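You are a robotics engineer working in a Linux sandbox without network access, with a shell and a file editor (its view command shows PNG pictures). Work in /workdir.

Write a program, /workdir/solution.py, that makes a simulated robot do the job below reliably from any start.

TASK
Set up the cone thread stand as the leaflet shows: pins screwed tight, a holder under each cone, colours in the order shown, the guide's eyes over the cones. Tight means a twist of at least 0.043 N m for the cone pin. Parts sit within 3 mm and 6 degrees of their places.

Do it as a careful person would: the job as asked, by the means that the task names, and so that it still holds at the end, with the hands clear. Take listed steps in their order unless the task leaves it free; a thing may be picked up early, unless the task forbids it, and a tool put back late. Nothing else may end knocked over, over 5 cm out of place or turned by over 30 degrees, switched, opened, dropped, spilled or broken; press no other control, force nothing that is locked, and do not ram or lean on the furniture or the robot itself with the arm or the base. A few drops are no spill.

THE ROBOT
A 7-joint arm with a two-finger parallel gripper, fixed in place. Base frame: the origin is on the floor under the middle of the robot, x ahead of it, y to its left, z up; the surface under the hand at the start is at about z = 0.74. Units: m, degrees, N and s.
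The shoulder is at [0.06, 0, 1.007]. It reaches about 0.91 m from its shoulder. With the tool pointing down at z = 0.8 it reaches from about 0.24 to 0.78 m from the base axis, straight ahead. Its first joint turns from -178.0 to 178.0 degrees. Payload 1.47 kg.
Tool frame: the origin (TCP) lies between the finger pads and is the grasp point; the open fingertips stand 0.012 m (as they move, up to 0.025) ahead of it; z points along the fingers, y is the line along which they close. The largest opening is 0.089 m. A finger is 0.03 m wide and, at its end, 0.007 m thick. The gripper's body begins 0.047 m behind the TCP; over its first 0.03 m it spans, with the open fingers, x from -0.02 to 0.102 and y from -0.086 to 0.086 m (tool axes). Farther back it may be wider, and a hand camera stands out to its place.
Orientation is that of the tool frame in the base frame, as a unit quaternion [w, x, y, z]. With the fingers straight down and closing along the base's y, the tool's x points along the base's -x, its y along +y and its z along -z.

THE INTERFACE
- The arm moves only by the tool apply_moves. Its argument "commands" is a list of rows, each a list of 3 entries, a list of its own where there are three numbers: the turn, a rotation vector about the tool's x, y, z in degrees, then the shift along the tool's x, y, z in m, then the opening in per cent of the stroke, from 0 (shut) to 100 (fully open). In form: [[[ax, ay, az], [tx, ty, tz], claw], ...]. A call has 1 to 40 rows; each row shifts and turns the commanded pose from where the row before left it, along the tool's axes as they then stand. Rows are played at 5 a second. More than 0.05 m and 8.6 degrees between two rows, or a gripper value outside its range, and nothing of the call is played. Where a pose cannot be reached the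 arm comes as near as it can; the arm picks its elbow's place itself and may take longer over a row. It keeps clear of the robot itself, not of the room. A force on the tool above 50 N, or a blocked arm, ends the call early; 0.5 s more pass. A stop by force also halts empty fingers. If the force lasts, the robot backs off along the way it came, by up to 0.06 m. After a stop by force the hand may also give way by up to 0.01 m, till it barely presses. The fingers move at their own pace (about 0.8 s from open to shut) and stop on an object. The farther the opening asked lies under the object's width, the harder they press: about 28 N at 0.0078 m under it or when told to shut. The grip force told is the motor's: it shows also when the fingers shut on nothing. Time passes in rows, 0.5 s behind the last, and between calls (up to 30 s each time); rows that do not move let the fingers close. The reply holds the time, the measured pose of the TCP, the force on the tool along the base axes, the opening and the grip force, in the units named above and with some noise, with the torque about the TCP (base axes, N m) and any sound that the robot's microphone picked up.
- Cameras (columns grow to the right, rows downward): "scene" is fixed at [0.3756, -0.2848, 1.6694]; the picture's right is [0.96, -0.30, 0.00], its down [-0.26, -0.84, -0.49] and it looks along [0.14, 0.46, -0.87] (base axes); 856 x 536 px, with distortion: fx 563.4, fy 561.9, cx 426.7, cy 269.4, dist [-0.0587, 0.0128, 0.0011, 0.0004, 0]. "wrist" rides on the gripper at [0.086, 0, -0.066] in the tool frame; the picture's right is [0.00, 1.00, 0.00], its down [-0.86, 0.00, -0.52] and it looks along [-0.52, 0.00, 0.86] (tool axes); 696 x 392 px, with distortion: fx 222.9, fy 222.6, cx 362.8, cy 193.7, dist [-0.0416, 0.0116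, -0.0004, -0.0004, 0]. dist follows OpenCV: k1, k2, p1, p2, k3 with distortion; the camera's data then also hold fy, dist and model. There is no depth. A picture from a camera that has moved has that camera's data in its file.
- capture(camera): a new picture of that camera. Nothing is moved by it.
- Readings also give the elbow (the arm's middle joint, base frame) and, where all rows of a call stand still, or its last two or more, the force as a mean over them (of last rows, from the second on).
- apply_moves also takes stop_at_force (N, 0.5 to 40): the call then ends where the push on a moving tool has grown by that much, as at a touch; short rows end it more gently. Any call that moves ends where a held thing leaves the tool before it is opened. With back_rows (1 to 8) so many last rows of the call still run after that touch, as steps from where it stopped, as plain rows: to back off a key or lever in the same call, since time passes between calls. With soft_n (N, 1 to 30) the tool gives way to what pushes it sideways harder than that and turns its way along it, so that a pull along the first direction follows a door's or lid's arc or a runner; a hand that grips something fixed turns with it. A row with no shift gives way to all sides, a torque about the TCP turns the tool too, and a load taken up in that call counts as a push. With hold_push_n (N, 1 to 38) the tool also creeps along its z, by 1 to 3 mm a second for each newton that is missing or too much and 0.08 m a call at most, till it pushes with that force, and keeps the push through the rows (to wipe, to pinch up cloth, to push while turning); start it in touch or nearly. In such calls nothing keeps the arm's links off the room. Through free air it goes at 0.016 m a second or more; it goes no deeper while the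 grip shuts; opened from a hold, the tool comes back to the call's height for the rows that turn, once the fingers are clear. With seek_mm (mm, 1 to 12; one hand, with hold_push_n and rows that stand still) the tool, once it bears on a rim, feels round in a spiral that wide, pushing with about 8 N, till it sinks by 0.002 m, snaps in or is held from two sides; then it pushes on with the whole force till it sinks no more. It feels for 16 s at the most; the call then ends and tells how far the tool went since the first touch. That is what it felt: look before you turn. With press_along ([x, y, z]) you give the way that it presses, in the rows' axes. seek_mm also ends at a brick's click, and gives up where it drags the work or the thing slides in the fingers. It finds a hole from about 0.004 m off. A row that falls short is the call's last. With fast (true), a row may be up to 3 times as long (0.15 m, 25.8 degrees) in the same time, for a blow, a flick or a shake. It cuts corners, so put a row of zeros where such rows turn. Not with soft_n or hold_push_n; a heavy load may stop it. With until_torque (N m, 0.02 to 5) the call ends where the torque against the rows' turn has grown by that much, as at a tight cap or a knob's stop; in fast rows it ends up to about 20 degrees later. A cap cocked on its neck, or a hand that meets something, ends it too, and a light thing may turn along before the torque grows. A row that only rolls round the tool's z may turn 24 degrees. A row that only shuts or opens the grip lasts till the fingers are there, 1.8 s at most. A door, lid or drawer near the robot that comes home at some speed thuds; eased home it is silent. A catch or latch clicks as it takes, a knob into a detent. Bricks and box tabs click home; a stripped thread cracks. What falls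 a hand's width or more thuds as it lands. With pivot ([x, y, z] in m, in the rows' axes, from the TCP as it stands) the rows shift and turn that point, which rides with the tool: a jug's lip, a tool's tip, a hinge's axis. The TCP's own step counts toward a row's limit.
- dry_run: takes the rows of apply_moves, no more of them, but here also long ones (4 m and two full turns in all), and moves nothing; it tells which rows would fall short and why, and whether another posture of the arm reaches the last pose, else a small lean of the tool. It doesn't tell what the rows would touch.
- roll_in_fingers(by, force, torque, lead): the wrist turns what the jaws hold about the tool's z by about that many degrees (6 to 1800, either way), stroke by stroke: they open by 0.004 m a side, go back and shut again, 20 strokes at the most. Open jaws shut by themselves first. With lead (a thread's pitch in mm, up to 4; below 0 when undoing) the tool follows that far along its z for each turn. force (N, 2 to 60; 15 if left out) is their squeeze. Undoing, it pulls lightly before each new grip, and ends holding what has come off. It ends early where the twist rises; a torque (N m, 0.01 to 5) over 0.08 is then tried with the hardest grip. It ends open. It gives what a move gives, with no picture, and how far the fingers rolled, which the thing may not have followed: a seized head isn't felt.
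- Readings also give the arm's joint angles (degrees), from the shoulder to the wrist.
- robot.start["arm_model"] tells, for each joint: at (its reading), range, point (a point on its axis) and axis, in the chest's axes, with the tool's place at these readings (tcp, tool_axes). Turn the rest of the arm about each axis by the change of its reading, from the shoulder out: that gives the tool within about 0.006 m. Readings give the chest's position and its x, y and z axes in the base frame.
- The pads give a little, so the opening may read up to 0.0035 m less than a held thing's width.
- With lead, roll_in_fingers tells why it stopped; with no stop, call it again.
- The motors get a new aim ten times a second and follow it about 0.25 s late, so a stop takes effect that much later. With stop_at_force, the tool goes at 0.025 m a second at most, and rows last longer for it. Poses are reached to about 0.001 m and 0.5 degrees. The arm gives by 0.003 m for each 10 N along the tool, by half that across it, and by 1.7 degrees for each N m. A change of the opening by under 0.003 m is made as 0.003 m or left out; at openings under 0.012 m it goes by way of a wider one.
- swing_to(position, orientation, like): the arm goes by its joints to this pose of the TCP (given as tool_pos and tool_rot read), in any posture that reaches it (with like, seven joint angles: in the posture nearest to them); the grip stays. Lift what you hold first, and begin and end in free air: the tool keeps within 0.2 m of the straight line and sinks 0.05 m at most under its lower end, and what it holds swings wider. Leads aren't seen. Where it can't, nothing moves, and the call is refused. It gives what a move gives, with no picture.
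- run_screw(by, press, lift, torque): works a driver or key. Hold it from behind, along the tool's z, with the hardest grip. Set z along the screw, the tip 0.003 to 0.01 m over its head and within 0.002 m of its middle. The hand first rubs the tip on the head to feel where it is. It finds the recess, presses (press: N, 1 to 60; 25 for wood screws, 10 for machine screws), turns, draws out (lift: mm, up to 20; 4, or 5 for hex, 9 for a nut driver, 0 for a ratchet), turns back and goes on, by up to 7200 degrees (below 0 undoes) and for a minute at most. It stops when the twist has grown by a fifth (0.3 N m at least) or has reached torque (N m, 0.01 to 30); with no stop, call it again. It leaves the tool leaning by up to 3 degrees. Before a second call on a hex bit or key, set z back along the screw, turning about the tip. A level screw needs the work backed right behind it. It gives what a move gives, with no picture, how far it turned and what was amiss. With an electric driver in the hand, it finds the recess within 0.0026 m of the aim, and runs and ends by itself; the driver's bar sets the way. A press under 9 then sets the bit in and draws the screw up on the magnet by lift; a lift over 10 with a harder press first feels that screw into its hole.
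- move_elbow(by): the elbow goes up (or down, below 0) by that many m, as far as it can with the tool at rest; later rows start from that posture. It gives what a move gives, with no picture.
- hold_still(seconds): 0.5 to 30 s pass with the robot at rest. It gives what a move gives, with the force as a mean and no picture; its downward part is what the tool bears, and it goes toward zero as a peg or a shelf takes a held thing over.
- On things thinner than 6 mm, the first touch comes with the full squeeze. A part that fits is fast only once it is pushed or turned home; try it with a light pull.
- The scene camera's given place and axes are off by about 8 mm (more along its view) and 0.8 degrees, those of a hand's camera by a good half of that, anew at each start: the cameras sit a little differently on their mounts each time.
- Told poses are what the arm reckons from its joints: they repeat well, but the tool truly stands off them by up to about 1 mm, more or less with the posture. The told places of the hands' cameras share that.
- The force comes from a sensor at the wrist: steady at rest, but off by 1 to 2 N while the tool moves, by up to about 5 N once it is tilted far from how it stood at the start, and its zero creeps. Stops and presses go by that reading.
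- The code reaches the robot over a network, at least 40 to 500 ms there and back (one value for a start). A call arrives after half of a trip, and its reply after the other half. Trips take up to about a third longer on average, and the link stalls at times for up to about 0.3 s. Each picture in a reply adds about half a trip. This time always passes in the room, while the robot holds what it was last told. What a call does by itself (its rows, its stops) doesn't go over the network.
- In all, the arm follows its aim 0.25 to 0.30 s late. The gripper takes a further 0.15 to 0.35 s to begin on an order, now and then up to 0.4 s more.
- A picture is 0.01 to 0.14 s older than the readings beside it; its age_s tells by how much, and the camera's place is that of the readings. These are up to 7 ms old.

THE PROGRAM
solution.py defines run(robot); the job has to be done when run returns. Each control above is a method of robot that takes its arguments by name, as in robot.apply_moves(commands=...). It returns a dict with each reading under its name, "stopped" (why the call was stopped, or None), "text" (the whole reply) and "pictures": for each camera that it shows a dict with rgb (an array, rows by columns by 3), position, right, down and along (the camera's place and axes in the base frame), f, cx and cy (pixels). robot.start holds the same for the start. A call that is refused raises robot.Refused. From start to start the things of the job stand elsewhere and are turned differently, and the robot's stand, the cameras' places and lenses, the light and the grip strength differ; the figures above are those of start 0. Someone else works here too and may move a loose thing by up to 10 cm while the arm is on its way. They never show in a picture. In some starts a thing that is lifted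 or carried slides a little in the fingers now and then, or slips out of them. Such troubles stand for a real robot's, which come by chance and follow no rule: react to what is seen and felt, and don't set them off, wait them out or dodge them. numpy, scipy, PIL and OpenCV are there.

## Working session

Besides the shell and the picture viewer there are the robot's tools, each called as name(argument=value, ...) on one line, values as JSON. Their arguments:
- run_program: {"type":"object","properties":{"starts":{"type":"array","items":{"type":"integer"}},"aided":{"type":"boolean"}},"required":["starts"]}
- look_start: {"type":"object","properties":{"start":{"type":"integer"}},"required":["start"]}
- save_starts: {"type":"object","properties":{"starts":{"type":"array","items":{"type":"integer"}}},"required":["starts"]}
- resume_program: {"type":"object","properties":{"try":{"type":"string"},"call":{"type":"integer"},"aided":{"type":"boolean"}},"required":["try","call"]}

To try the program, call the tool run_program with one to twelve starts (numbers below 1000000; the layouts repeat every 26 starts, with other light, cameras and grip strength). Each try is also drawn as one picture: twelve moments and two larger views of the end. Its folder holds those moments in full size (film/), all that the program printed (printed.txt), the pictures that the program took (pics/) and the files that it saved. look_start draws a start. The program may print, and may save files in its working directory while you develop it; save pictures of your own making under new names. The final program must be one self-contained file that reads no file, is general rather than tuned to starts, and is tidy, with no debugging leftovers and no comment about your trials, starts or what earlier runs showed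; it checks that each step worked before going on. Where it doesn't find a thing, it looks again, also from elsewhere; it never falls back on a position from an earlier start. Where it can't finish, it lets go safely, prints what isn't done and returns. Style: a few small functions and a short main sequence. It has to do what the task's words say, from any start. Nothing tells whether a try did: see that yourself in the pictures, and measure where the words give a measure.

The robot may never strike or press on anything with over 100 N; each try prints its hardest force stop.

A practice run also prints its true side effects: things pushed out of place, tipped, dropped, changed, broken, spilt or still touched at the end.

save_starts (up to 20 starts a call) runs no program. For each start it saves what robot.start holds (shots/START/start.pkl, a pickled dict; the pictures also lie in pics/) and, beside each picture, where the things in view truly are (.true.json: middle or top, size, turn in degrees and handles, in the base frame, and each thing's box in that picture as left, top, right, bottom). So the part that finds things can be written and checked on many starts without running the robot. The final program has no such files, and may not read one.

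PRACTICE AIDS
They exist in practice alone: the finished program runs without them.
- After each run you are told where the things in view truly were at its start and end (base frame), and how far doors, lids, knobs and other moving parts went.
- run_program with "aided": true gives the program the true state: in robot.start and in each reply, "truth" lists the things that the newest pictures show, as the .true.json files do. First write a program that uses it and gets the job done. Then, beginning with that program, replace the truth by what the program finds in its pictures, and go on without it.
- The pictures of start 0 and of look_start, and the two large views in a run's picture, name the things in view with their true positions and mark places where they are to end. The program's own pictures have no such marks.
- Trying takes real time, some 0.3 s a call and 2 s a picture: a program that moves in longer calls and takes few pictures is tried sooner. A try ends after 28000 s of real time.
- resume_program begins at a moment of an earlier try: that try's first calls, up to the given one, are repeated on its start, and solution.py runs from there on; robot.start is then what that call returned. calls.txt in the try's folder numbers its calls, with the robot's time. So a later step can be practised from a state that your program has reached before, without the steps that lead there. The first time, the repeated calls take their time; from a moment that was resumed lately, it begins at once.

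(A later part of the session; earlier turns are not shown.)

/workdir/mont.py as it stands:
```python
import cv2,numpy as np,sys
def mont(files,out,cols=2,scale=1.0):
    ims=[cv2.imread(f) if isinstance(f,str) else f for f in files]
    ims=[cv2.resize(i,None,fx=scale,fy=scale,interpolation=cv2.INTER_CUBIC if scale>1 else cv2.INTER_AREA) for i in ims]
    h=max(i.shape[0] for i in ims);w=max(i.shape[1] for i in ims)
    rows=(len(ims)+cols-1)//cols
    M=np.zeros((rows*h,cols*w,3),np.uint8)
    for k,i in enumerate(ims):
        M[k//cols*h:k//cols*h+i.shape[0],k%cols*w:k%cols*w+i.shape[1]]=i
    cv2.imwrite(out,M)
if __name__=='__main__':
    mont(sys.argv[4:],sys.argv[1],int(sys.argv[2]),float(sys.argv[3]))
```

View /workdir/tmp/v.png

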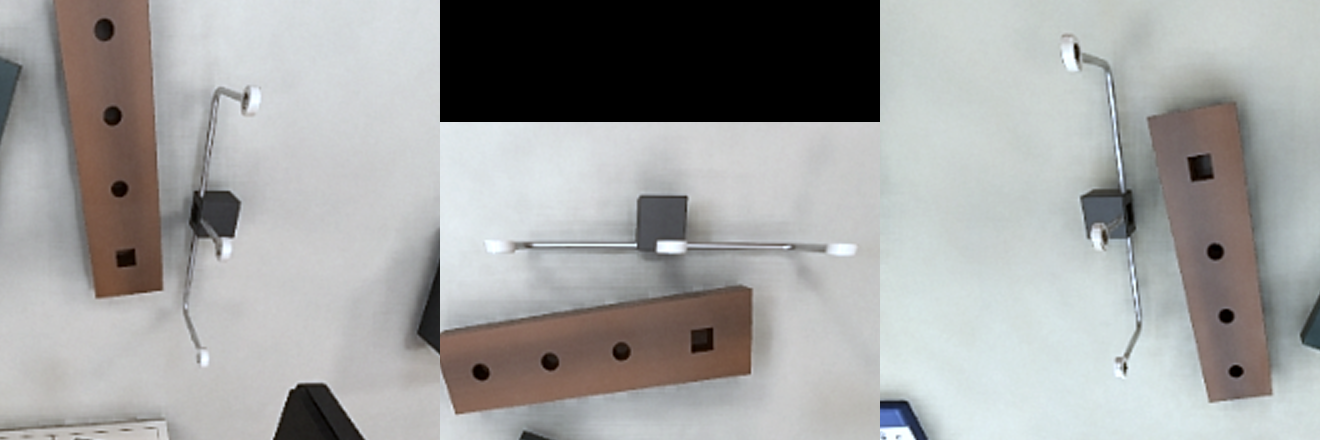

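```bash
cd /workdir && cat src/p1_shapes* && cat dev/lib.py
```

```text
"""Sets up the cone thread stand in the leaflet's order: pins, holders, cones, mast, guide.

Parts are found by fitting their outlines to the hand camera's pictures, and seated by touch.
Poses are 4x4 matrices in the base frame; shapes are written in mm, all else in m and degrees.
"""
from collections import Counter
from contextlib import suppress
from dataclasses import dataclass, field, replace
from functools import lru_cache
from itertools import groupby, product

import cv2
import numpy as np
from numpy.linalg import inv, norm
from scipy.ndimage import maximum_filter1d
from scipy.spatial import ConvexHull, KDTree
from scipy.spatial.transform import Rotation

MM = 0.001
TABLE = 0.74
UP = np.array([0.0, 0.0, 1.0])


class Trouble(Exception):
    """A step did not work out."""


# ---------------------------------------------------------------- poses

def frame(position=(0, 0, 0), yaw=0.0, pitch=0.0, roll=0.0):
    pose = np.eye(4)
    pose[:3, :3] = Rotation.from_euler("ZXY", [yaw, roll, pitch], degrees=True).as_matrix()
    pose[:3, 3] = position
    return pose


def nudge(change):
    """The pose given by three shifts and a rotation vector in radians."""
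    pose = np.eye(4)
    pose[:3, :3] = cv2.Rodrigues(np.array(change[3:6], float))[0]
    pose[:3, 3] = change[:3]
    return pose


def apply(pose, points):
    return np.asarray(points) @ pose[:3, :3].T + pose[:3, 3]


def shifted(pose, by):
    return frame(by) @ pose


def bearing(vector):
    return np.degrees(np.arctan2(vector[1], vector[0]))


def wrap(angle):
    return (angle + 180) % 360 - 180


def unit(vectors):
    return vectors / (norm(vectors, axis=-1, keepdims=True) + 1e-12)


def close(a, b, distance, angle):
    """Whether two poses are within this distance and angle of each other."""
    cosine = (np.trace(a[:3, :3].T @ b[:3, :3]) - 1) / 2
    return norm(a[:3, 3] - b[:3, 3]) < distance and cosine > np.cos(np.radians(angle))


def hand(position, heading, tilt=0.0, roll=0.0):
    """A tool pose: the camera lies towards heading, the fingers lean that way by tilt, their closing line by roll."""
    return frame(position, heading, -tilt, roll) @ np.diag([1.0, -1, -1, 1])


def heading_of(tool):
    return bearing(np.cross(UP, tool[:3, 1]))


def tilt_of(tool):
    return np.degrees(np.arctan2(tool[2, 0], -tool[2, 2]))


def roll_of(tool):
    return np.degrees(np.arcsin(-tool[2, 1]))


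# ---------------------------------------------------------------- shapes

def along_edges(edges, step):
    """Points about step apart on the edges, and the index of the edge that each lies on."""
    ends = np.cumsum(norm(edges[:, 1] - edges[:, 0], axis=1))
    at = np.arange(step / 2, ends[-1], step)
    index = np.searchsorted(ends, at)
    back = (ends[index] - at)[:, None] * unit(edges[index, 1] - edges[index, 0])
    return edges[index, 1] - back, index


class Solid:
    """A convex piece of a shape. A dark one is darker than what lies round it."""

    def __init__(self, corners, dark=False):
        self.corners, self.dark = np.array(corners, float) * MM, dark
        hull = ConvexHull(self.corners)
        self.planes = hull.equations
        self.faces = np.array([(a, b) for a, near in enumerate(hull.neighbors) for b in near if a < b])
        self.edges = self.corners[[np.intersect1d(*hull.simplices[pair]) for pair in self.faces]]

    def heights(self, points):
        return points @ self.planes[:, :3].T + self.planes[:, 3]

    def gap(self, points):
        """About how far the nearest of the points is, up to 0.05 m."""
        near = ((points > self.corners.min(0) - 0.05) & (points < self.corners.max(0) + 0.05)).all(1)
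        return self.heights(points[near]).max(1).min(initial=0.05)

    def outline(self, eye, step):
        """Points on the silhouette seen from eye, with their directions along it and outwards."""
        facing = self.heights(eye)[self.faces] > 0
        edges = self.edges[facing[:, 0] != facing[:, 1]]
        points, index = along_edges(edges, min(step, np.ptp(self.corners, axis=0).max() / 4))
        return points, unit(edges[index, 1] - edges[index, 0]), unit(points - self.corners.mean(0))

    def hides(self, eye, points, margin=0.0):
        """Whether the piece, grown by margin, lies between eye and each point."""
        near, far = self.heights(eye) - margin, self.heights(points) - margin
        cut = near / (near - far + 1e-15)
        enters, leaves = np.where(far < near, cut, 0).max(1), np.where(far > near, cut, 1).min(1)
        return np.maximum(enters, 0) < np.minimum(leaves, 1)


def ring(radius, z, count=12):
    return [(radius * np.cos(a), radius * np.sin(a), z) for a in np.arange(count) * 2 * np.pi / count]


def turned(*rings, at=(0, 0), dark=False):
    """A round solid from (height, radius) pairs."""
    return Solid(np.vstack([ring(radius, z, 30) for z, radius in rings]) + [*at, 0], dark)


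def wire(*path):
    """The guide's round wire along a level path."""
    return [Solid([np.r_[end, 2] + frame(yaw=bearing(np.subtract(b, a)), pitch=90)[:3, :3] @ rim
                   for end in (a, b) for rim in ring(1.8, 0, 8)]) for a, b in zip(path, path[1:])]


def boxy(*levels, dark=False):
    """A square-edged solid from (height, x range, y range) levels."""
    return Solid([(x, y, z) for z, xs, ys in levels for x in xs for y in ys], dark)


def block(xs, ys, zs, dark=False):
    return boxy(*[(z, xs, ys) for z in zs], dark=dark)


def disc(z, radius, at=(0, 0), dark=False):
    return turned((z, radius), (z + 0.05, radius), at=at, dark=dark)


@dataclass(eq=False)
class Kind:
    """A kind of part, with its origin under its middle."""
    name: str
    solids: list
    marks: list = field(default_factory=list)       # its upper faces and the openings in them
    holds: dict = field(default_factory=dict)       # how far down on it the fingers may reach, and its width there
    symmetry: int = 15                              # it is the same after a turn by this; 15 stands for round

    def __post_init__(self):
        points = np.vstack([along_edges(solid.edges, 3 * MM)[0] for solid in self.solids])
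        self.cloud = points[np.unique(np.round(points / (8 * MM)), axis=0, return_index=True)[1]]
        self.height = max(solid.corners[:, 2].max() for solid in self.solids)
        self.square = self.symmetry > 15


HOLES = [(-80, -19), (0, -19), (80, -19)]           # on the base, left to right with the socket behind
SOCKET = (0, 41)
RACK_PINS = [(-70, 0), (-25, 0), (20, 0)]
RACK_MAST = (70, 0)

BASE = Kind("base", [block((-125, 125), (-61, 61), (3.4, 18), True), block((-13.5, 13.5), (27.5, 54.5), (18, 48))],
            [disc(18, 3.3, at, True) for at in HOLES] + [block((-6.3, 6.3), (34.7, 47.3), (48, 48.05), True)],
            symmetry=360)
SLAB = Kind("base", BASE.solids[:1], symmetry=180)
RACK = Kind("rack", [block((-95, 100), (-25, 25), (0, 27.5), True)], symmetry=360)
PIN = Kind("pin", [turned((9, 5), (78.5, 5), (81.5, 3.1)), turned((0, 3), (9, 3))], [disc(81.5, 3.1)],
           {46: 10, 28: 10, 64: 10, 10: 10})
HOLDER = Kind("holder", [turned((4, 20.4), (34.2, 15.2)), turned((0, 26), (4, 26))],
              [disc(34.2, 5.1, dark=True), disc(34.2, 15.2), disc(-0.1, 5.1, dark=True)], {11: 39})
CONE = Kind("cone", [turned((5, 25), (10, 28), (86.5, 20.6), (91, 16)), turned((0, 23), (99.5, 14.8))],
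            [disc(99.5, 11.9, dark=True)], {58: 45.5, 35: 51, 15: 55})
MAST = Kind("mast", [block((-5.9, 5.9), (-5.9, 5.9), (0, 180))], [block((-5.9, 5.9), (-5.9, 5.9), (180, 180.05))],
            {145: 12, 110: 12, 75: 12, 40: 12, 5: 12}, symmetry=90)
FULL_RACK = Kind("rack", RACK.solids + [turned((25, 5), (82.5, 5), (85.5, 3.1), at=at) for at in RACK_PINS]
                 + [block((64.1, 75.9), (-5.9, 5.9), (25, 184))], symmetry=360)
GUIDE = Kind("guide", [block((-13, 13), (-13, 13), (0, 26), True)] + wire((0, 0), (0, -53))
             + wire((-80, -53), (-80, -8), (-77.7, -2.3), (-72, 0), (72, 0), (77.7, -2.3), (80, -8), (80, -53))
             + [turned((0, 7), (4, 7), at=(x, -60)) for x in (-80, 0, 80)], holds={7: 26}, symmetry=360)
SEATS = {PIN: (15, 3), HOLDER: (18, 72), CONE: (22, 68), MAST: (18, 30), GUIDE: (178, 20)}  # foot's height, depth


@dataclass(eq=False)
class Part:
    kind: Kind
    pose: np.ndarray
    colour: str = ""
    carrier: object = None                          # the rack or the base, if the part stands in one
    seats: list = field(default_factory=list)       # its places in these
    lost: bool = False                              # whether pose is only where it was last known to be
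    seen: float = 0.0                               # the share of it that was in view
    score: float = 0.0                              # how well it matched there

    def __str__(self):
        return f"{self.colour} {self.kind.name}".strip()

    @property
    def position(self):
        return self.pose[:3, 3]

    @property
    def middle(self):
        return apply(self.pose, UP * self.kind.height / 2)

    @property
    def plumb(self):
        return self.pose[2, 2] > np.cos(np.radians(5))

    @property
    def cloud(self):
        return apply(self.pose, self.kind.cloud)


@dataclass(eq=False)
class Place:
    """Where a part may go: poses that are as good as each other, on a carrier or on the table, and the seat's depth."""
    poses: list
    carrier: Part = None
    depth: float = 0.012

    @property
    def goals(self):
        return [self.carrier.pose @ pose if self.carrier else pose for pose in self.poses]

    @property
    def hover(self):
        """How far over the place a part is held to be looked at."""
        return self.depth + 0.018


def seat_in(carrier, at, kind):
    level, depth = SEATS[kind] if carrier.kind is BASE else (4, 23.5)
    return Place([frame(np.array([*at, level]) * MM, yaw) for yaw in range(0, 360, kind.symmetry)], carrier, depth * MM)


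def support(points, parts):
    """How high the table, or the base or the rack on it, is under each of the points."""
    level = np.full(points.shape[:-1], TABLE)
    for part in parts:
        if part.kind in (BASE, RACK):
            slab, local = part.kind.solids[0].corners, (points - part.position) @ part.pose[:3, :3]
            level[((local > slab.min(0)) & (local < slab.max(0)))[..., :2].all(-1)] = TABLE + slab[:, 2].max()
    return level


def finger_reach(opening):
    """How far the fingertips stand ahead of the TCP."""
    return 0.055 * np.sqrt(1 - (opening / 0.11 - 0.148) ** 2) - 0.0295


@lru_cache(maxsize=None)
def hand_solids(opening_mm):
    """The gripper and its camera in the tool frame; the camera's own pieces come last."""
    half, tip = opening_mm / 2, finger_reach(opening_mm * MM) / MM
    solids = [boxy((-47, (-20, 20), (-50, 50)), (-100, (-31, 31), (-57, 57)), (-150, (-40, 40), (-48, 48)),
                   (-250, (-42, 42), (-42, 42))), block((-57, -28), (-22, 22), (-128, -76))]
    for side in (-1, 1):
        y = side * (half + np.array([0, 7, 13, 24]))
        knuckle = side * np.array([35, 62 + 0.27 * opening_mm])
        solids += [boxy((tip, (-15, 15), y[:2]), (tip - 20, (-15, 15), y[[0, 2]]), (tip - 52, (-15, 15), y[[0, 2]])),
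                   boxy((tip - 36, (-13, 13), y[[1, 3]]), (tip - 55, (-13, 13), y[[0, 3]]),
                        (-62, (-13, 13), knuckle), (-90, (-13, 13), knuckle))]
    return solids + [boxy((-92, (72, 104), (-18, 18)), (-54, (72, 104), (-18, 18))),
                     boxy((-125, (25, 45), (-6, 6)), (-80, (72, 90), (-6, 6)))]
import sys,pickle,json,time,os
sys.path.insert(0,'/workdir');sys.path.insert(0,'/workdir/dev')
for _f in ('p1_shapes','p2_vision','p3_arm','p4_task'):
    _p=f'/workdir/src/{_f}.py'
    if os.path.exists(_p): exec(compile(open(_p).read(),_p,'exec'))
from mont import mont
np.set_printoptions(precision=3,suppress=True,linewidth=200)
KN={'cone stand base':BASE,'cone holder':HOLDER,'thread cone':CONE,'square mast':MAST,'cone pin':PIN,'thread guide':GUIDE}
def tool_of(s):
    p=frame(s['tool_pos']);p[:3,:3]=Rotation.from_quat(np.roll(s['tool_rot'],-1)).as_matrix();return p
def true_parts(T):
    out=[]
    for t in T:
        if t['name'] in KN:
            p=frame([*t['centre'][:2],t['foot_top_z'][0]],t['yaw'])
            if t['name']=='thread guide':p=p@frame([0,.0265,0])
            out.append(Part(KN[t['name']],p))
    m=[p for p in out if p.kind is MAST];pins=[p for p in out if p.kind is PIN]
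    if m and pins and m[0].position[2]<.75:
        far=max(pins,key=lambda p:norm(p.position-m[0].position))
        out.append(Part(RACK,frame([*m[0].position[:2],TABLE],bearing(m[0].position-far.position))@frame([-.07,0,0])))
    return out
def dataset(s):
    log,T=pickle.load(open(f'/workdir/runs/011_start{s}/log.pkl','rb'))
    return [(tag,View(p,tool_of(st),st['grip_width'],np.eye(4))) for tag,p,st in log],true_parts(T)
def draw(v,parts,scale=2,hand=False,crop=None,edges=False):
    im=np.ascontiguousarray((np.clip(v.rgb*200,0,255)).astype(np.uint8)[...,::-1]);im=cv2.resize(im,None,fx=scale,fy=scale,interpolation=cv2.INTER_CUBIC)
    def dot(u,c):
        for x,y in (u+.5)*scale-.5:
            if 0<=x<im.shape[1]-1 and 0<=y<im.shape[0]-1: cv2.circle(im,(int(round(x)),int(round(y))),0 if scale<3 else 1,c,-1)
    for p in parts:
        o=[q for q in parts if q is not p]
        dot(outline(v,p,o)[1],(0,255,0))
        if edges:
            e=match_edges(v,p,o,3);dot(e[1][e[3]>.03],(0,0,255))
    if hand:
        for s in hand_solids(round(v.opening/MM))[:-2]:
            dot(v.project(apply(v.tool,s.outline(apply(inv(v.tool),v.eye),.001)[0])),(255,0,255))
    if crop is not None:
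        c,h=crop;c=(v.project(np.array(c))*scale).astype(int);h=int(h*scale)
        im=cv2.copyMakeBorder(im,h,h,h,h,0);c=np.clip(c,0,[im.shape[1]-2*h,im.shape[0]-2*h]);im=im[c[1]:c[1]+2*h,c[0]:c[0]+2*h]
    return im
KINDS={k.name:k for k in (BASE,RACK,PIN,HOLDER,CONE,MAST,GUIDE)}
def loadD():
    out=[]
    for d,P in pickle.load(open('/workdir/tmp/D.pkl','rb')):
        v=View.__new__(View);v.__dict__.update(d);v.tones={t:np.pad(f,1) for t,f in tone_maps(v.rgb).items()}
        out.append((v,[Part(KINDS[k],p) for k,p in P]))
    return out
import glob
def runlooks(name):
    d=f'/workdir/runs/{name}';L=pickle.load(open(d+'/looks.pkl','rb'));F=sorted(f for f in glob.glob(d+'/pics/*_wrist.png') if not os.path.basename(f).startswith('000'))
    F.sort(key=lambda f:int(os.path.basename(f).split('_')[0]))
    out={}
    for l,f in zip(L,F):
        pic=json.load(open(f[:-3]+'json'));pic['rgb']=cv2.imread(f)[...,::-1].copy()
        l['file']=f;l['pic']=pic;out[l['n']]=l
    return out
def view_of(l):
    v=View(l['pic'],l['tool'],l['opening'],l['mount'])
    P=[Part(KINDS[k],p.copy(),c) for k,p,c,f in l['parts']]
    for p,(k,_,_,f) in zip(P,l['parts']):
        if f:p.carrier=next(q for q in P if q.kind.name==('base' if f is True else f))
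    return v,P
def mkparts(L):
    P=[Part(KINDS[k],p.copy(),c) for k,p,c,f in L]
    for p,(k,_,_,f) in zip(P,L):
        if f:p.carrier=next(q for q in P if q.kind.name==f)
    return P
def drops(run='022'):
    out=[]
    for f in sorted(glob.glob(f'/workdir/runs/{run}_start*/keep.pkl')):
        for i,k in enumerate(pickle.load(open(f,'rb'))):
            if k['truth'] and k['truth'][0]['centre'][2]>.7 and norm(np.array(k['truth'][0]['centre'][:2])-k['at'][:2])<.4:
                k['name']=f.split('start')[1].split('/')[0]+f'.{i}';out.append(k)
    return out
def views_of(k): return [View(p,t,o,k['mount']) for p,t,o in k['views']]
Part.yaw=property(lambda s:bearing(s.pose[:3,0]))
class FakeRobot:
    Refused=ValueError
    start={'tool_pos':[.4,.2,1.08],'tool_rot':[0,0,1,0],'grip_width':.0887}

def dropparts(k):
    P=mkparts(k['parts'])
    if k['name'].startswith('11.'):P=[p for p in P if not(p.kind is CONE and norm(p.position[:2]-[.44,.51])<.06)]
    return P
```

```bash
cd /workdir && cat src/p4_task*
```

```text
# ---------------------------------------------------------------- choosing grips

TILTS = (0, 15, 30, 45, 60, -15, -30)
RISE = 0.055                                        # how far over a grip the hand stops and looks
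ROOM = 0.028                                        # how much wider than a part the fingers open
LYING = {PIN: 90, MAST: 90, HOLDER: 106, CONE: 95}  # how far parts lean when they lie
RIGHTING = {HOLDER: (0, 20, 35), CONE: (0, 8), GUIDE: (0,)}     # the leans from which parts come to stand
THREAD = 0.006                                      # how far a pin is screwed down
TIGHT = 0.043                                       # N m


@dataclass
class Grip:
    turn: float = 0.0                               # of the hand about the part's axis
    tilt: float = 0.0
    level: float = 0.046                            # how far down on the part the fingers reach
    width: float = PIN_WIDTH                        # of the part there
    opening: float = PIN_WIDTH + ROOM
    skew: float = 0.0                               # the closing fingers turn a square part straight by this
    cost: float = np.inf


def grip_pose(part, grip):
    """The tool pose that takes the part, with the fingertips just clear of what it rests on."""
    across = (part.pose @ frame(yaw=grip.turn))[:3, 1]
    tool = hand((0, 0, 0), bearing(np.cross(across, UP)) + grip.skew, grip.tilt, np.degrees(np.arcsin(across[2])))
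    level = grip.level + abs(part.pose[:3, 2] @ tool[:3, :3]) @ [0.015, 0, PAD]
    tool = shifted(tool, apply(part.pose, UP * level)) @ frame(UP * (PAD - finger_reach(grip.width)))
    rise = part.cloud[:, 2].min() + 0.0012 - min(lowest_point(tool, grip.width), lowest_point(tool, grip.opening))
    return shifted(tool, unit(np.cross(across, np.cross(UP, across))) * max(0.0, rise) / norm(across[:2]))


def gripped(part, grip, tool):
    """The part in the tool frame, once the closing fingers have squared and centred it."""
    pose = inv(tool) @ part.pose
    centre, axis, across = apply(pose, UP * grip.level) * [1, 0, 1], unit(pose[:3, 2] * [1, 0, 1]), [0, -1, 0]
    pose[:3] = np.c_[np.cross(across, axis), across, axis, centre - grip.level * axis]
    return replace(part, pose=pose @ frame(yaw=-grip.turn * (part.kind is GUIDE)))


def well_held(load, grip):
    """Whether the load's axis passes between the pads, and the load keeps clear of the hand's body."""
    axis = apply(load.pose, np.linspace(UP * 0, UP * load.kind.height, 90))
    between = (abs(axis[:, 0]) < 0.0135) & (axis[:, 2] < finger_reach(grip.width) - 0.0015)
    return between.any() and min(solid.gap(load.cloud) for solid in hand_solids(0)[:2] + hand_solids(0)[-2:]) > 0.004


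def awkwardness(tilt):
    return (tilt / (35 if tilt > 0 else 22)) ** 2 if -62 < tilt < 80 else np.inf


def grips(part):
    """The ways to take the part, the plainest first."""
    kind, found = part.kind, []
    rolls = {turn: abs((part.pose @ frame(yaw=turn))[2, 1]) for turn in range(0, 360, min(kind.symmetry, 90))}
    holds = list(enumerate(kind.holds.items()))[:1 if part.plumb else None]
    for turn, tilt, (rank, (level, width)), room, skew in product(
            rolls, TILTS, holds, (ROOM, 0.012), (0, -10, 10) if kind is GUIDE else (0,)):
        cost = awkwardness(tilt) + 10 * rolls[turn] + rank + 6 * (room < ROOM) + 0.3 * abs(skew)
        found += [Grip(turn, tilt, level * MM, width * MM, width * MM + room, skew, cost)] * int(rolls[turn] < 0.72)
    return sorted(found, key=lambda grip: grip.cost)


def best_goal(load, opening, place, room, limit=np.inf):
    """How awkward it is to set the load down at the place (infinite if over limit), and at which of its goals."""
    tools, best = [goal @ inv(load.pose) for goal in place.goals], (np.inf, None)
    for cost, index in sorted((awkwardness(tilt_of(tool)) + 10 * abs(tool[2, 1]), i) for i, tool in enumerate(tools)):
        if cost + 0.5 < limit:
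            cost += room.strain(tools[index], place.hover, opening)
            best, limit = ((cost, index), cost) if cost < limit else (best, limit)
    return best


def takings(part, room, limit=np.inf):
    """The grips that are free, the plainest first, each with the load that it gives."""
    for grip in grips(part):
        if grip.cost > limit:
            break
        tool = grip_pose(part, grip)
        grip.cost += room.strain(tool, RISE, grip.opening)
        if grip.cost < limit and well_held(gripped(part, grip, tool), grip):
            yield grip, gripped(part, grip, tool)


def best_grip(ways, place, room, limit=np.inf):
    """Of the takings, the grip with which the part is best brought to the place; its cost is infinite if over limit."""
    best = Grip()
    for grip, load in ways:
        cost = grip.cost + best_goal(load, grip.opening, place, room, limit - grip.cost)[0]
        best, limit = (replace(grip, cost=cost), cost) if cost < limit else (best, limit)
    return best


def free_spots(part, room):
    """Spots on the bare table near the part that are far from other things."""
    spots = np.stack(np.meshgrid(np.arange(-0.3, 0.9, 0.02), np.arange(-0.6, 0.9, 0.02), TABLE), -1).reshape(-1, 3)
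    spots = spots[(room.beyond(spots) < 0) & (support(spots, room.parts) == TABLE)]
    merits = (np.minimum(room.floor.query(spots[:, :2])[0], 0.05 - room.beyond(spots)).clip(0, 0.12)
              - 0.1 * norm(spots - part.middle, axis=1) - 0.2 * abs(norm((spots - SHOULDER)[:, :2], axis=1) - 0.47))
    for _ in range(5):
        spot = spots[np.argmax(merits)]
        merits[norm(spots - spot, axis=1) < 0.07] = -1
        yield spot


def resting(kind, spot, leans, room):
    """The poses with these leans in which a part of the kind has room at the spot, grouped by their heading."""
    for lean, yaw in product(leans, range(0, 360, 30)):
        points = apply(frame((0, 0, 0), yaw, lean), kind.cloud)
        shift = spot - [*points.mean(0)[:2], points[:, 2].min()]
        if room.floor.query((points + shift)[:, :2])[0].min() > 0.015 and room.beyond(points + shift).max() < 0.02:
            yield [frame(shift, yaw, lean) @ frame(yaw=turn) for turn in ((0, 180) if lean else (0,))]


def stopovers(part, place, room):
    """Places on the table where the part may be stood or laid, each with the place to aim for from there, if any."""
    kind, spots = part.kind, list(free_spots(part, room))
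    if kind in (HOLDER, CONE):
        stands = [Place(sum(resting(kind, spot, RIGHTING[kind], room), [])) for spot in spots]
        yield from ((stand, None) for stand in stands)
    for index, spot in enumerate(spots):
        for poses in resting(kind, spot, RIGHTING[kind] if kind is GUIDE else [LYING[kind]], room):
            yield Place(poses), stands[index] if kind in (HOLDER, CONE) else place


def next_leg(part, place, room):
    """The grip and the place for the part's next move: its seat, or on the way there a place on the table."""
    ways, best, limit = list(takings(part, room, 5 if part.plumb else np.inf)), None, np.inf
    if part.plumb or part.kind in (PIN, MAST):
        grip = best_grip(ways, place, room)
        if grip.cost == np.inf:
            ways = list(takings(part, room))
            grip = best_grip(ways, place, room)
        if grip.cost < np.inf:
            return grip, place
    for stop, onward in stopovers(part, place, room):
        grip = best_grip(ways, stop, room, limit - 20 * bool(onward))
        cost = grip.cost + 20 * bool(onward)
        if onward and cost < limit:
            there = replace(part, pose=stop.goals[0])
            cost += best_grip(takings(there, room, min(8, limit - cost)), onward, room, limit - cost).cost
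        best, limit = ((grip, stop), cost) if cost < limit else (best, limit)
    if not best:
        raise Trouble(f"there is no way to take the {part}")
    return best


def best_stroke(pin, room):
    """The grip that begins the widest stroke with which the hand can screw the pin, and that stroke's span."""
    turns, strokes = azimuth(pin.position) - bearing(pin.pose[:3, 0]) + np.arange(140, -141, -10), []

    def free(grip):
        tool = grip_pose(pin, grip)
        return min(spare_reach(tool), room.clearance(tool, grip.opening)) > 0.01

    for tilt in (0, 8, 15, 22, 30):
        for fits, run in groupby([Grip(turn, tilt) for turn in turns], free):
            run = list(run)
            while fits and run and room.strain(grip_pose(pin, run[0]), RISE, run[0].opening) == np.inf:
                run.pop(0)
            if fits and len(run) > 3:
                strokes.append((run[0], run[0].turn - run[-1].turn))
    if not strokes:
        raise Trouble("there is no room to turn the pin")
    return max(strokes, key=lambda stroke: stroke[1] * (1 if stroke[0].tilt else 2) - 2 * stroke[0].tilt)


# ---------------------------------------------------------------- knowing where the parts are

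LOOSE = CONE, HOLDER, GUIDE                         # the parts that stand about on the table


def round_shoulder(around, radius, height=0.0):
    return np.r_[SHOULDER[:2] + radius * frame(yaw=around)[:2, 0], TABLE + height]


class Bench:
    """The arm, and what it knows of the parts."""

    def __init__(self, robot):
        self.arm, self.mount = Arm(robot), np.eye(4)
        self.bare = np.eye(3, 2) * MM               # the corners of the table that is known to be bare
        self.held = self.load = self.grip = None    # the part in the fingers, its copy in the tool frame, its grip
        self.target, self.mishaps = np.eye(4), []   # where the hand went last, and where things have gone wrong
        unknown = frame(round_shoulder(30, 0.5))
        self.base, rack = Part(BASE, unknown, lost=True), Part(RACK, unknown, lost=True)
        self.parts = [self.base, rack] + [Part(CONE, unknown, colour, lost=True) for colour in COLOURS]
        self.parts += [Part(kind, unknown, lost=True) for kind in (HOLDER, HOLDER, HOLDER, GUIDE)]
        for kind, at in zip((PIN, PIN, PIN, MAST), RACK_PINS + [RACK_MAST]):
            seat = seat_in(rack, at, kind)
            self.parts.append(Part(kind, seat.goals[0], carrier=rack, seats=[seat]))

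    def others(self, *parts):
        return [part for part in self.parts if part not in parts and not (part.carrier or part).lost]

    def room(self, *without):
        """What is in the arm's way; a base or a rack that is lost still counts where it was last."""
        parts = [part for part in self.parts if part not in without and (not part.lost or part.kind in (BASE, RACK))]
        return Room(parts, self.bare, self.mishaps)

    def look(self):
        picture = self.arm.robot.capture(camera="wrist")["pictures"]["wrist"]
        return View(picture, self.arm.tool, self.arm.opening, self.mount)

    def go(self, poses, step=0.045, **options):
        """Goes through the poses, minding the load; returns why it was stopped, if so."""
        stopped = self.arm.follow(poses, step, **options)
        if self.held and ("left the tool" in (stopped or "") or self.arm.opening < self.grip.width - 0.007):
            part = self.held
            part.pose = self.arm.tool @ self.load.pose
            self.let_go()
            raise Trouble(f"the {part} slipped out")
        return stopped

    def let_go(self):
        """Opens the fingers and draws them off."""
        self.held = self.load = None
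        self.arm.grip(self.grip.opening)
        self.go([shifted(self.arm.tool, UP * RISE)])

    def travel(self, tool, opening=STROKE):
        """Goes to the pose; empty fingers take the opening on the way."""
        arm, self.target = self.arm, tool
        if not self.held:
            arm.claw = 100 * opening / STROKE
        for last in (False, True):
            near, widest = close(arm.tool, tool, 0.012, 8), max(arm.opening, 0 if self.held else opening)
            way = [tool] if near else self.room().route(arm.tool, tool, widest, self.load)
            arrived = arm.can_follow(way) and not self.go(way, 0.03 if self.held else 0.045)
            if arrived and close(arm.tool, tool, 0.008, 3) and not arm.flipped:
                return arm.raise_elbow()
            if not last:
                self.untangle(azimuth(tool[:3, 3]))
        raise Trouble("the hand didn't get to its place")

    def lift(self):
        """Raises the hand over all that stands on the table."""
        rise = ALOFT - lowest_point(self.arm.tool, 0, self.load)
        self.go([within_reach(shifted(self.arm.tool, UP * max(0.0, rise)))])

    def untangle(self, around):
        """Brings the arm into its plain posture, high over the table."""
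        self.lift()
        tool = hand(round_shoulder(around, 0.45), around)
        self.arm.swing(shifted(tool, UP * (ALOFT + 0.05 - lowest_point(tool, 0, self.load))))

    def circle(self, spot, height=0.245):
        """Four pictures from all round a spot."""
        if self.held:
            height += self.load.kind.height
        above, views = within_reach(hand([*spot[:2], TABLE + height], 0))[:3, 3], []
        for turn in sorted((-135, -45, 45, 135), reverse=bool(wrap(heading_of(self.arm.tool) - azimuth(above)) > 0)):
            self.travel(hand(above, azimuth(above) + turn))
            views.append(self.look())
        return views

    def survey(self):
        """Finds the base, works out from it how the camera sits, and then finds the other parts."""
        arm, views = self.arm, []
        self.lift()
        for radius, height in ((0.52, 0.245), (0.42, 0.27), (0.6, 0.3)):
            for around in sorted(range(-25, 90, 27), reverse=bool(azimuth(arm.tool[:3, 3]) > 30)):
                (self.travel if views else arm.swing)(hand(round_shoulder(around, radius, 0.32), around, 28))
                views.append(self.look())
            for slab in locate(SLAB, views[-5:])[:1]:
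                views += self.circle(slab.position, height)
                calibrate(views[-4:], slab, [], (20, 14, 10, 6, 4, 3))
                self.review(views[-4:], [BASE])
            if not self.base.lost:
                break
        else:
            raise Trouble("the base wasn't found")
        self.mount = calibrate(views, self.base, [], (6, 4, 3, 2))
        self.review(views, [RACK, *LOOSE])
        self.mount = calibrate(views, self.base, self.others(self.base), (3, 2))

    def update(self, part, pose):
        """Takes the part's new pose; what stands in it goes with it, and the table under it is bare."""
        for other in self.parts:
            if other.carrier is part:
                other.pose = pose @ inv(part.pose) @ other.pose
        part.pose, part.lost = pose, False
        points = np.vstack([self.bare[norm(self.bare, axis=1) > 0.01], part.cloud[:, :2]])
        self.bare = points[ConvexHull(points).vertices]

    def review(self, views, kinds=LOOSE):
        """Takes from the pictures the places of standing parts that were lost or have been moved."""
        for kind in kinds:
            loose = [part for part in self.parts if part.kind is kind and not part.carrier and part is not self.held]
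< truncated lines 292-299 >
...           for seen in sorted(found, key=lambda seen: min(shift(part, seen) for part in loose) >= 0.02):
                part = min(loose, key=lambda part: shift(part, seen) + (part.colour != seen.colour), default=None)
                if part and part.colour == seen.colour and shift(part, seen) < 0.13:
                    loose.remove(part)
                    self.update(part, seen.pose)

    def recognise(self, part, view, slack=5):
        """The part as the picture shows it about where it should be."""
        others = [other for other in self.parts if other is not part and not other.lost]
        others += [replace(self.load, pose=view.tool @ self.load.pose)] if self.held else []
        near, far = (sighted(view, part, others, slack, reaches=reaches) for reaches in ((3, 2, 2), (8, 5, 3, 2, 2)))
        if part is self.base and max(near.score, far.score) < CLEAR:        # its socket may show too faintly
            return replace(part, score=agreement(view, replace(near, kind=SLAB), others) - 0.2)
        return near if near.score > max(CLEAR, far.score - 0.05) else far

    def confirm(self, part, view, slack=5, blur=0.0):
        """Takes the part's place from the picture, if it is off by over blur; it is lost if it doesn't show there."""
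        seen = self.recognise(part, view, slack)
        if seen.score < CLEAR:
            part.lost = True
            raise Trouble(f"the {part} isn't where it was")
        if not close(seen.pose, part.pose, blur, 2):
            self.update(part, seen.pose)

    def scan(self, part, spot):
        """The lost part as it is likeliest seen from all round a spot."""
        views, room = self.circle(spot, max(0.245, part.kind.height + 0.09)), self.room()
        self.review(views, [part.kind] if part.kind in (BASE, RACK) else LOOSE)
        if part.kind in (BASE, RACK) and part.lost:
            return sorted((self.recognise(part, view) for view in views), key=lambda seen: seen.score)[1]
        if part.kind not in (PIN, MAST, GUIDE) and not part.lost:
            return replace(part, score=1.0)

        def doubt(places):
            return (6 * room.beyond(places)).clip(0, 0.5) + norm((places - spot)[:, :2], axis=1)

        found = locate_fallen(part, views, self.others(part), doubt)
        if found.score < SURE and part.kind in (CONE, HOLDER):      # these may roll far
            afar = locate_fallen(part, views, self.others(part), lambda places: 0.2 * doubt(places))
            found = afar if afar.score > SURE else found
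        return found

    def search(self, part):
        """Looks for a lost part: from here, from all round where it was last, and then all over the table."""
        if part.kind in (CONE, HOLDER):
            self.review([self.look()], [part.kind])
        if part.kind in (BASE, RACK):
            self.lift()
        spots = np.array([round_shoulder(*polar) for polar in product(range(-30, 100, 30), (0.4, 0.62))])
        spots = sorted(spots[self.room().beyond(spots) < 0.12], key=lambda spot: norm(spot - part.middle))
        best = replace(part, score=float(not part.lost))
        for spot in [part.middle] + spots:
            if best.score < SURE:
                found = self.scan(part, spot)
                if part.lost and found.score > FAINT and norm((found.middle - spot)[:2]) > 0.12:
                    found = self.scan(part, found.middle)
                best = max(best, found, key=lambda fit: fit.score)
        if best.score < FAINT:
            raise Trouble(f"the {part} wasn't found")
        self.update(part, best.pose)
        for seat in part.seats:
            if best.score > CLEAR and any(close(best.pose, goal, 0.005, 9) for goal in seat.goals):
                part.pose, part.carrier = seat.goals[0], seat.carrier


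# ---------------------------------------------------------------- handling the parts

class Fitter(Bench):
    """Takes parts and seats them."""

    def reach_round(self, part, grip):
        """Brings the open fingers down round the part, looking at it on the way."""
        planned, self.grip = grip_pose(part, grip), grip
        self.travel(shifted(planned, UP * RISE), grip.opening)
        view, standing = self.look(), part.plumb and part.kind.name in LOOKS and not part.carrier
        self.review([view])
        if standing or part.carrier:
            self.confirm(part.carrier or part, view)
        tool = grip_pose(part, grip)
        if not close(tool, planned, 0.01, 6) or self.room(part).clearance(tool, grip.opening, above=tool[2, 3]) < 0:
            raise Trouble(f"the {part} or its neighbour has been moved")
        self.go([shifted(tool, UP * (RISE - 0.005))])
        self.go([tool], stop_at_force=8)
        if standing:
            self.confirm(part, self.look(), 2)
        if not close(self.arm.tool, grip_pose(part, grip), 0.004, 4):
            part.lost = not part.carrier
            self.let_go()
            raise Trouble(f"the fingers didn't get round the {part}")

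    def pinch(self, part):
        """Shuts the fingers on the part."""
        self.arm.grip(0)
        if not -0.005 < self.arm.opening - self.grip.width < 0.016:
            part.lost, part.carrier = True, None
            self.let_go()
            raise Trouble(f"the fingers missed the {part}")

    def take(self, part, grip):
        self.reach_round(part, grip)
        self.pinch(part)
        self.held, self.load = part, gripped(part, grip, self.arm.tool)
        part.lost, part.carrier = True, None
        self.go([shifted(self.arm.tool, UP * 0.03)], 0.015)

    def check_load(self, view):
        """Takes from the picture how the part now sits in the fingers, where it may have slid or turned."""
        held, others = replace(self.load, pose=view.tool @ self.load.pose), self.others()
        pads = frame(apply(view.tool, UP * (finger_reach(view.opening) - PAD)), heading_of(view.tool))
        fits = [refine([view], held, (1, 1, 0, 0, 0, 0), others, pads, reaches=(4, 3, 2, 2))]
        for drop, pitch in product((0, 6, 12, 19, 26), (0, -6, 6)):
            slid = replace(held, pose=pads @ frame(-UP * drop * MM, 0, pitch) @ inv(pads) @ held.pose)
            fits.append(refine([view], slid, (3, 1, 4, 0, 4, 0), others, pads))
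        scores = [agreement(view, fit, others) + 0.2 * (fit is fits[0]) - 0.6 * norm((fit.pose - held.pose)[:3, 2])
                  for fit in fits]
        if max(scores) > CLEAR + 0.2:
            self.load.pose = inv(view.tool) @ fits[np.argmax(scores)].pose

    def aim(self, place):
        """Holds the load over the place; returns the pose in which it will stand there."""
        _, best = best_goal(self.load, self.grip.opening, place, self.room())
        for _ in range(0 if best is None else 4):
            tool = place.goals[best] @ inv(self.load.pose)
            if self.room().strain(tool, place.hover, self.grip.opening) == np.inf:
                break
            self.travel(shifted(tool, UP * place.hover))
            view = self.look()
            self.check_load(view)
            if place.carrier and tilt_of(tool) > -35:   # else the camera sees it edge on
                blur = 0.006 if self.held.kind is GUIDE else 0.0        # the base is seen from high above
                self.confirm(place.carrier, view, blur=blur)
            if close(place.goals[best] @ inv(self.load.pose), tool, 0.005, 3):
                return place.goals[best]
        raise Trouble(f"the {self.held} couldn't be lined up")

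    def lower(self, tool, start):
        """Lowers the load from start over the pose till it bears; returns how high over the pose the tool then is."""
        arm = self.arm
        rise = max(0.0, tool[2, 3] + start - arm.tool[2, 3])
        self.go([shifted(arm.tool, UP * rise), shifted(tool, UP * start)], 0.015)
        if not self.go([shifted(tool, UP * (start - 0.003))], stop_at_force=4):
            self.go([shifted(tool, -UP * 0.008)], 0.003, stop_at_force=4)
        return arm.tool[2, 3] - tool[2, 3]

    def seat(self, tool, place):
        """Lowers the load into its seat by touch, trying round about where it bears too early."""
        arm, kind, depth, start = self.arm, self.held.kind, place.depth, place.hover
        inward = unit((SHOULDER - tool[:3, 3]) * [1, 1, 0])
        if kind is PIN:                             # its hole is shallow, so the rim's height is felt first
            beside = self.lower(shifted(tool, inward * 0.006), start + 0.008)
            tool, start = shifted(tool, UP * (beside - depth)), depth + 0.007
        sways = kind in (MAST, GUIDE)               # the mast gives way to sliding, held or standing
        rim = depth - (0.003 if kind is GUIDE else 0.0015)
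        offsets = [(0, 0, 0)] + ring(0.0018, 0, 6) + ring(0.0034, 0, 12) * sways
        for offset in sorted(offsets, key=lambda offset: 3 * norm(offset) - inward @ offset):
            if self.lower(shifted(tool, offset), start) > rim and not sways:
                arm.press(5, seek_mm=2)
            before = rim + 0.0003
            while 0.003 < arm.tool[2, 3] - tool[2, 3] < before - 0.0003:
                before = arm.tool[2, 3] - tool[2, 3]
                arm.press(40, soft_n=2)
            if arm.tool[2, 3] - tool[2, 3] < max(depth / 2, depth - 0.01):
                return
            start = arm.tool[2, 3] - tool[2, 3] + 0.007
        self.go([shifted(tool, UP * place.hover)], 0.015)
        raise Trouble(f"the {self.held} didn't go in")

    def set_down(self, place):
        """Sets the load down at the place and lets it go; it counts as lost till it is seen there."""
        part, goal = self.held, self.aim(place)
        if place.carrier:
            self.seat(goal @ inv(self.load.pose), place)
        else:
            self.lower(goal @ inv(self.load.pose), place.hover)
        part.pose = goal
        self.let_go()
        if place.carrier and (part.kind is PIN or self.sits(part)):
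            part.lost, part.carrier = False, place.carrier

    def sits(self, part):
        """Whether a picture shows the part at its place on the base."""
        view = self.look()
        seen = refine([view], part, (1, 1, 3, 1, 1, 2 * part.kind.square), self.others())
        down = seen.position[2] - part.position[2] < 0.006
        return down and close(seen.pose, part.pose, 0.01, 5) and agreement(view, seen, self.others()) > CLEAR

    def put_aside(self):
        """Sets the load down on the table."""
        room = self.room()
        stops = [(best_goal(self.load, self.grip.opening, stop, room)[0] + 20 * bool(onward), stop)
                 for stop, onward in stopovers(self.held, None, room)]
        self.set_down(min(stops, key=lambda stop: stop[0], default=(0, Place([])))[1])

    def stroke(self, pin, angle, tilt, steps=1):
        """Grips the pin, turns it and goes back with the fingers open; returns the twist after each step."""
        arm, twists = self.arm, []
        idle = arm.twist(pin.position)
        self.pinch(pin)
        for _ in range(steps):
            arm.wind(angle / steps, tilt)
            twists.append(arm.twist(pin.position))
        arm.grip(PIN_WIDTH + 0.014)
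        idle = (idle + arm.twist(pin.position)) / 2
        arm.wind(-angle, tilt)
        return np.array(twists) - idle

    def screw(self, pin):
        """Runs the pin down its thread, then tightens it in short strokes till the fingers slip on it."""
        grip, span = best_stroke(pin, self.room(pin))
        self.reach_round(pin, grip)
        start, left, firm = grip_pose(pin, grip), 360 * THREAD / PITCH - 120, []
        while left > -900 and not (len(firm) > 1 and max(firm) > 1.2 * TIGHT):
            if not close(self.arm.tool, start, 0.0015, 2):
                self.go([start])
            angle = min(span, max(left, 50))
            twists = self.stroke(pin, angle, grip.tilt, 1 if left > 0 else 5)
            if left <= 0 and np.median(twists) > 0.6 * TIGHT:
                firm.append(max(twists))
            left -= angle
        self.let_go()
        if left <= -900:
            raise Trouble("the pin didn't get tight")
        pin.pose = shifted(pin.pose, -UP * THREAD)

    def advance(self, part, place):
        """Does the next thing that the part needs; returns whether it is then fitted."""
        for needed in (self.base, part.carrier or part):
            if needed.lost and needed is not self.held:
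                self.search(needed)
        if part.carrier is self.base:
            if part.kind is PIN:
                self.screw(part)
            return True
        if not self.held:
            grip, place = next_leg(part, place, self.room(part))
            self.take(part, grip)
        self.set_down(place)
        return False

    def effort(self, part, place):
        room = self.room(part)
        return np.inf if (part.carrier or part).lost else best_grip(takings(part, room, 5), place, room).cost

    def fit(self, kind, at, colour=""):
        """Seats a part of the kind at a place of the base, taking it up again wherever it gets to."""
        place, misses, troubles, self.mishaps = seat_in(self.base, at, kind), 0, Counter(), []
        part = min((part for part in self.parts if (part.kind, part.colour) == (kind, colour)
                    and part.carrier is not self.base), key=lambda part: self.effort(part, place))
        part.seats.append(place)
        for _ in range(14):
            if max(troubles.values(), default=0) > 4:
                break
            try:
                if self.held and misses > 1:
                    self.put_aside()
                if self.advance(part, place):
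                    return
            except Trouble as trouble:
                print(f"Trying again, as {trouble}.")
                troubles[str(trouble)] += 1
                self.mishaps.append(self.target)
                misses = misses + 1 if self.held else 0
        raise Trouble(f"the {part} couldn't be fitted")

    def withdraw(self):
        """Sets down what the hand still holds, if need be straight below, and lifts the hand clear."""
        with suppress(Trouble, self.arm.robot.Refused):
            if self.held:
                self.put_aside()
        if self.held:
            self.arm.follow([shifted(self.arm.tool, -UP * 0.35)], stop_at_force=4)
            self.let_go()
        self.lift()


STEPS = ([(PIN, at) for at in HOLES] + [(HOLDER, at) for at in HOLES]
         + [(CONE, at, colour) for at, colour in zip(HOLES, COLOURS)] + [(MAST, SOCKET), (GUIDE, SOCKET)])


def run(robot):
    fitter, steps = Fitter(robot), list(STEPS)
    try:
        fitter.survey()
        while steps:
            fitter.fit(*steps[0])
            steps.pop(0)
    except Exception as trouble:                    # whatever ends the job, the hand has to let go safely
        left = ", ".join(" ".join([*colour, kind.name]) for kind, _, *colour in steps)
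        print(f"Stopped, as {trouble}. Not fitted: {left}.")
    fitter.withdraw()
```

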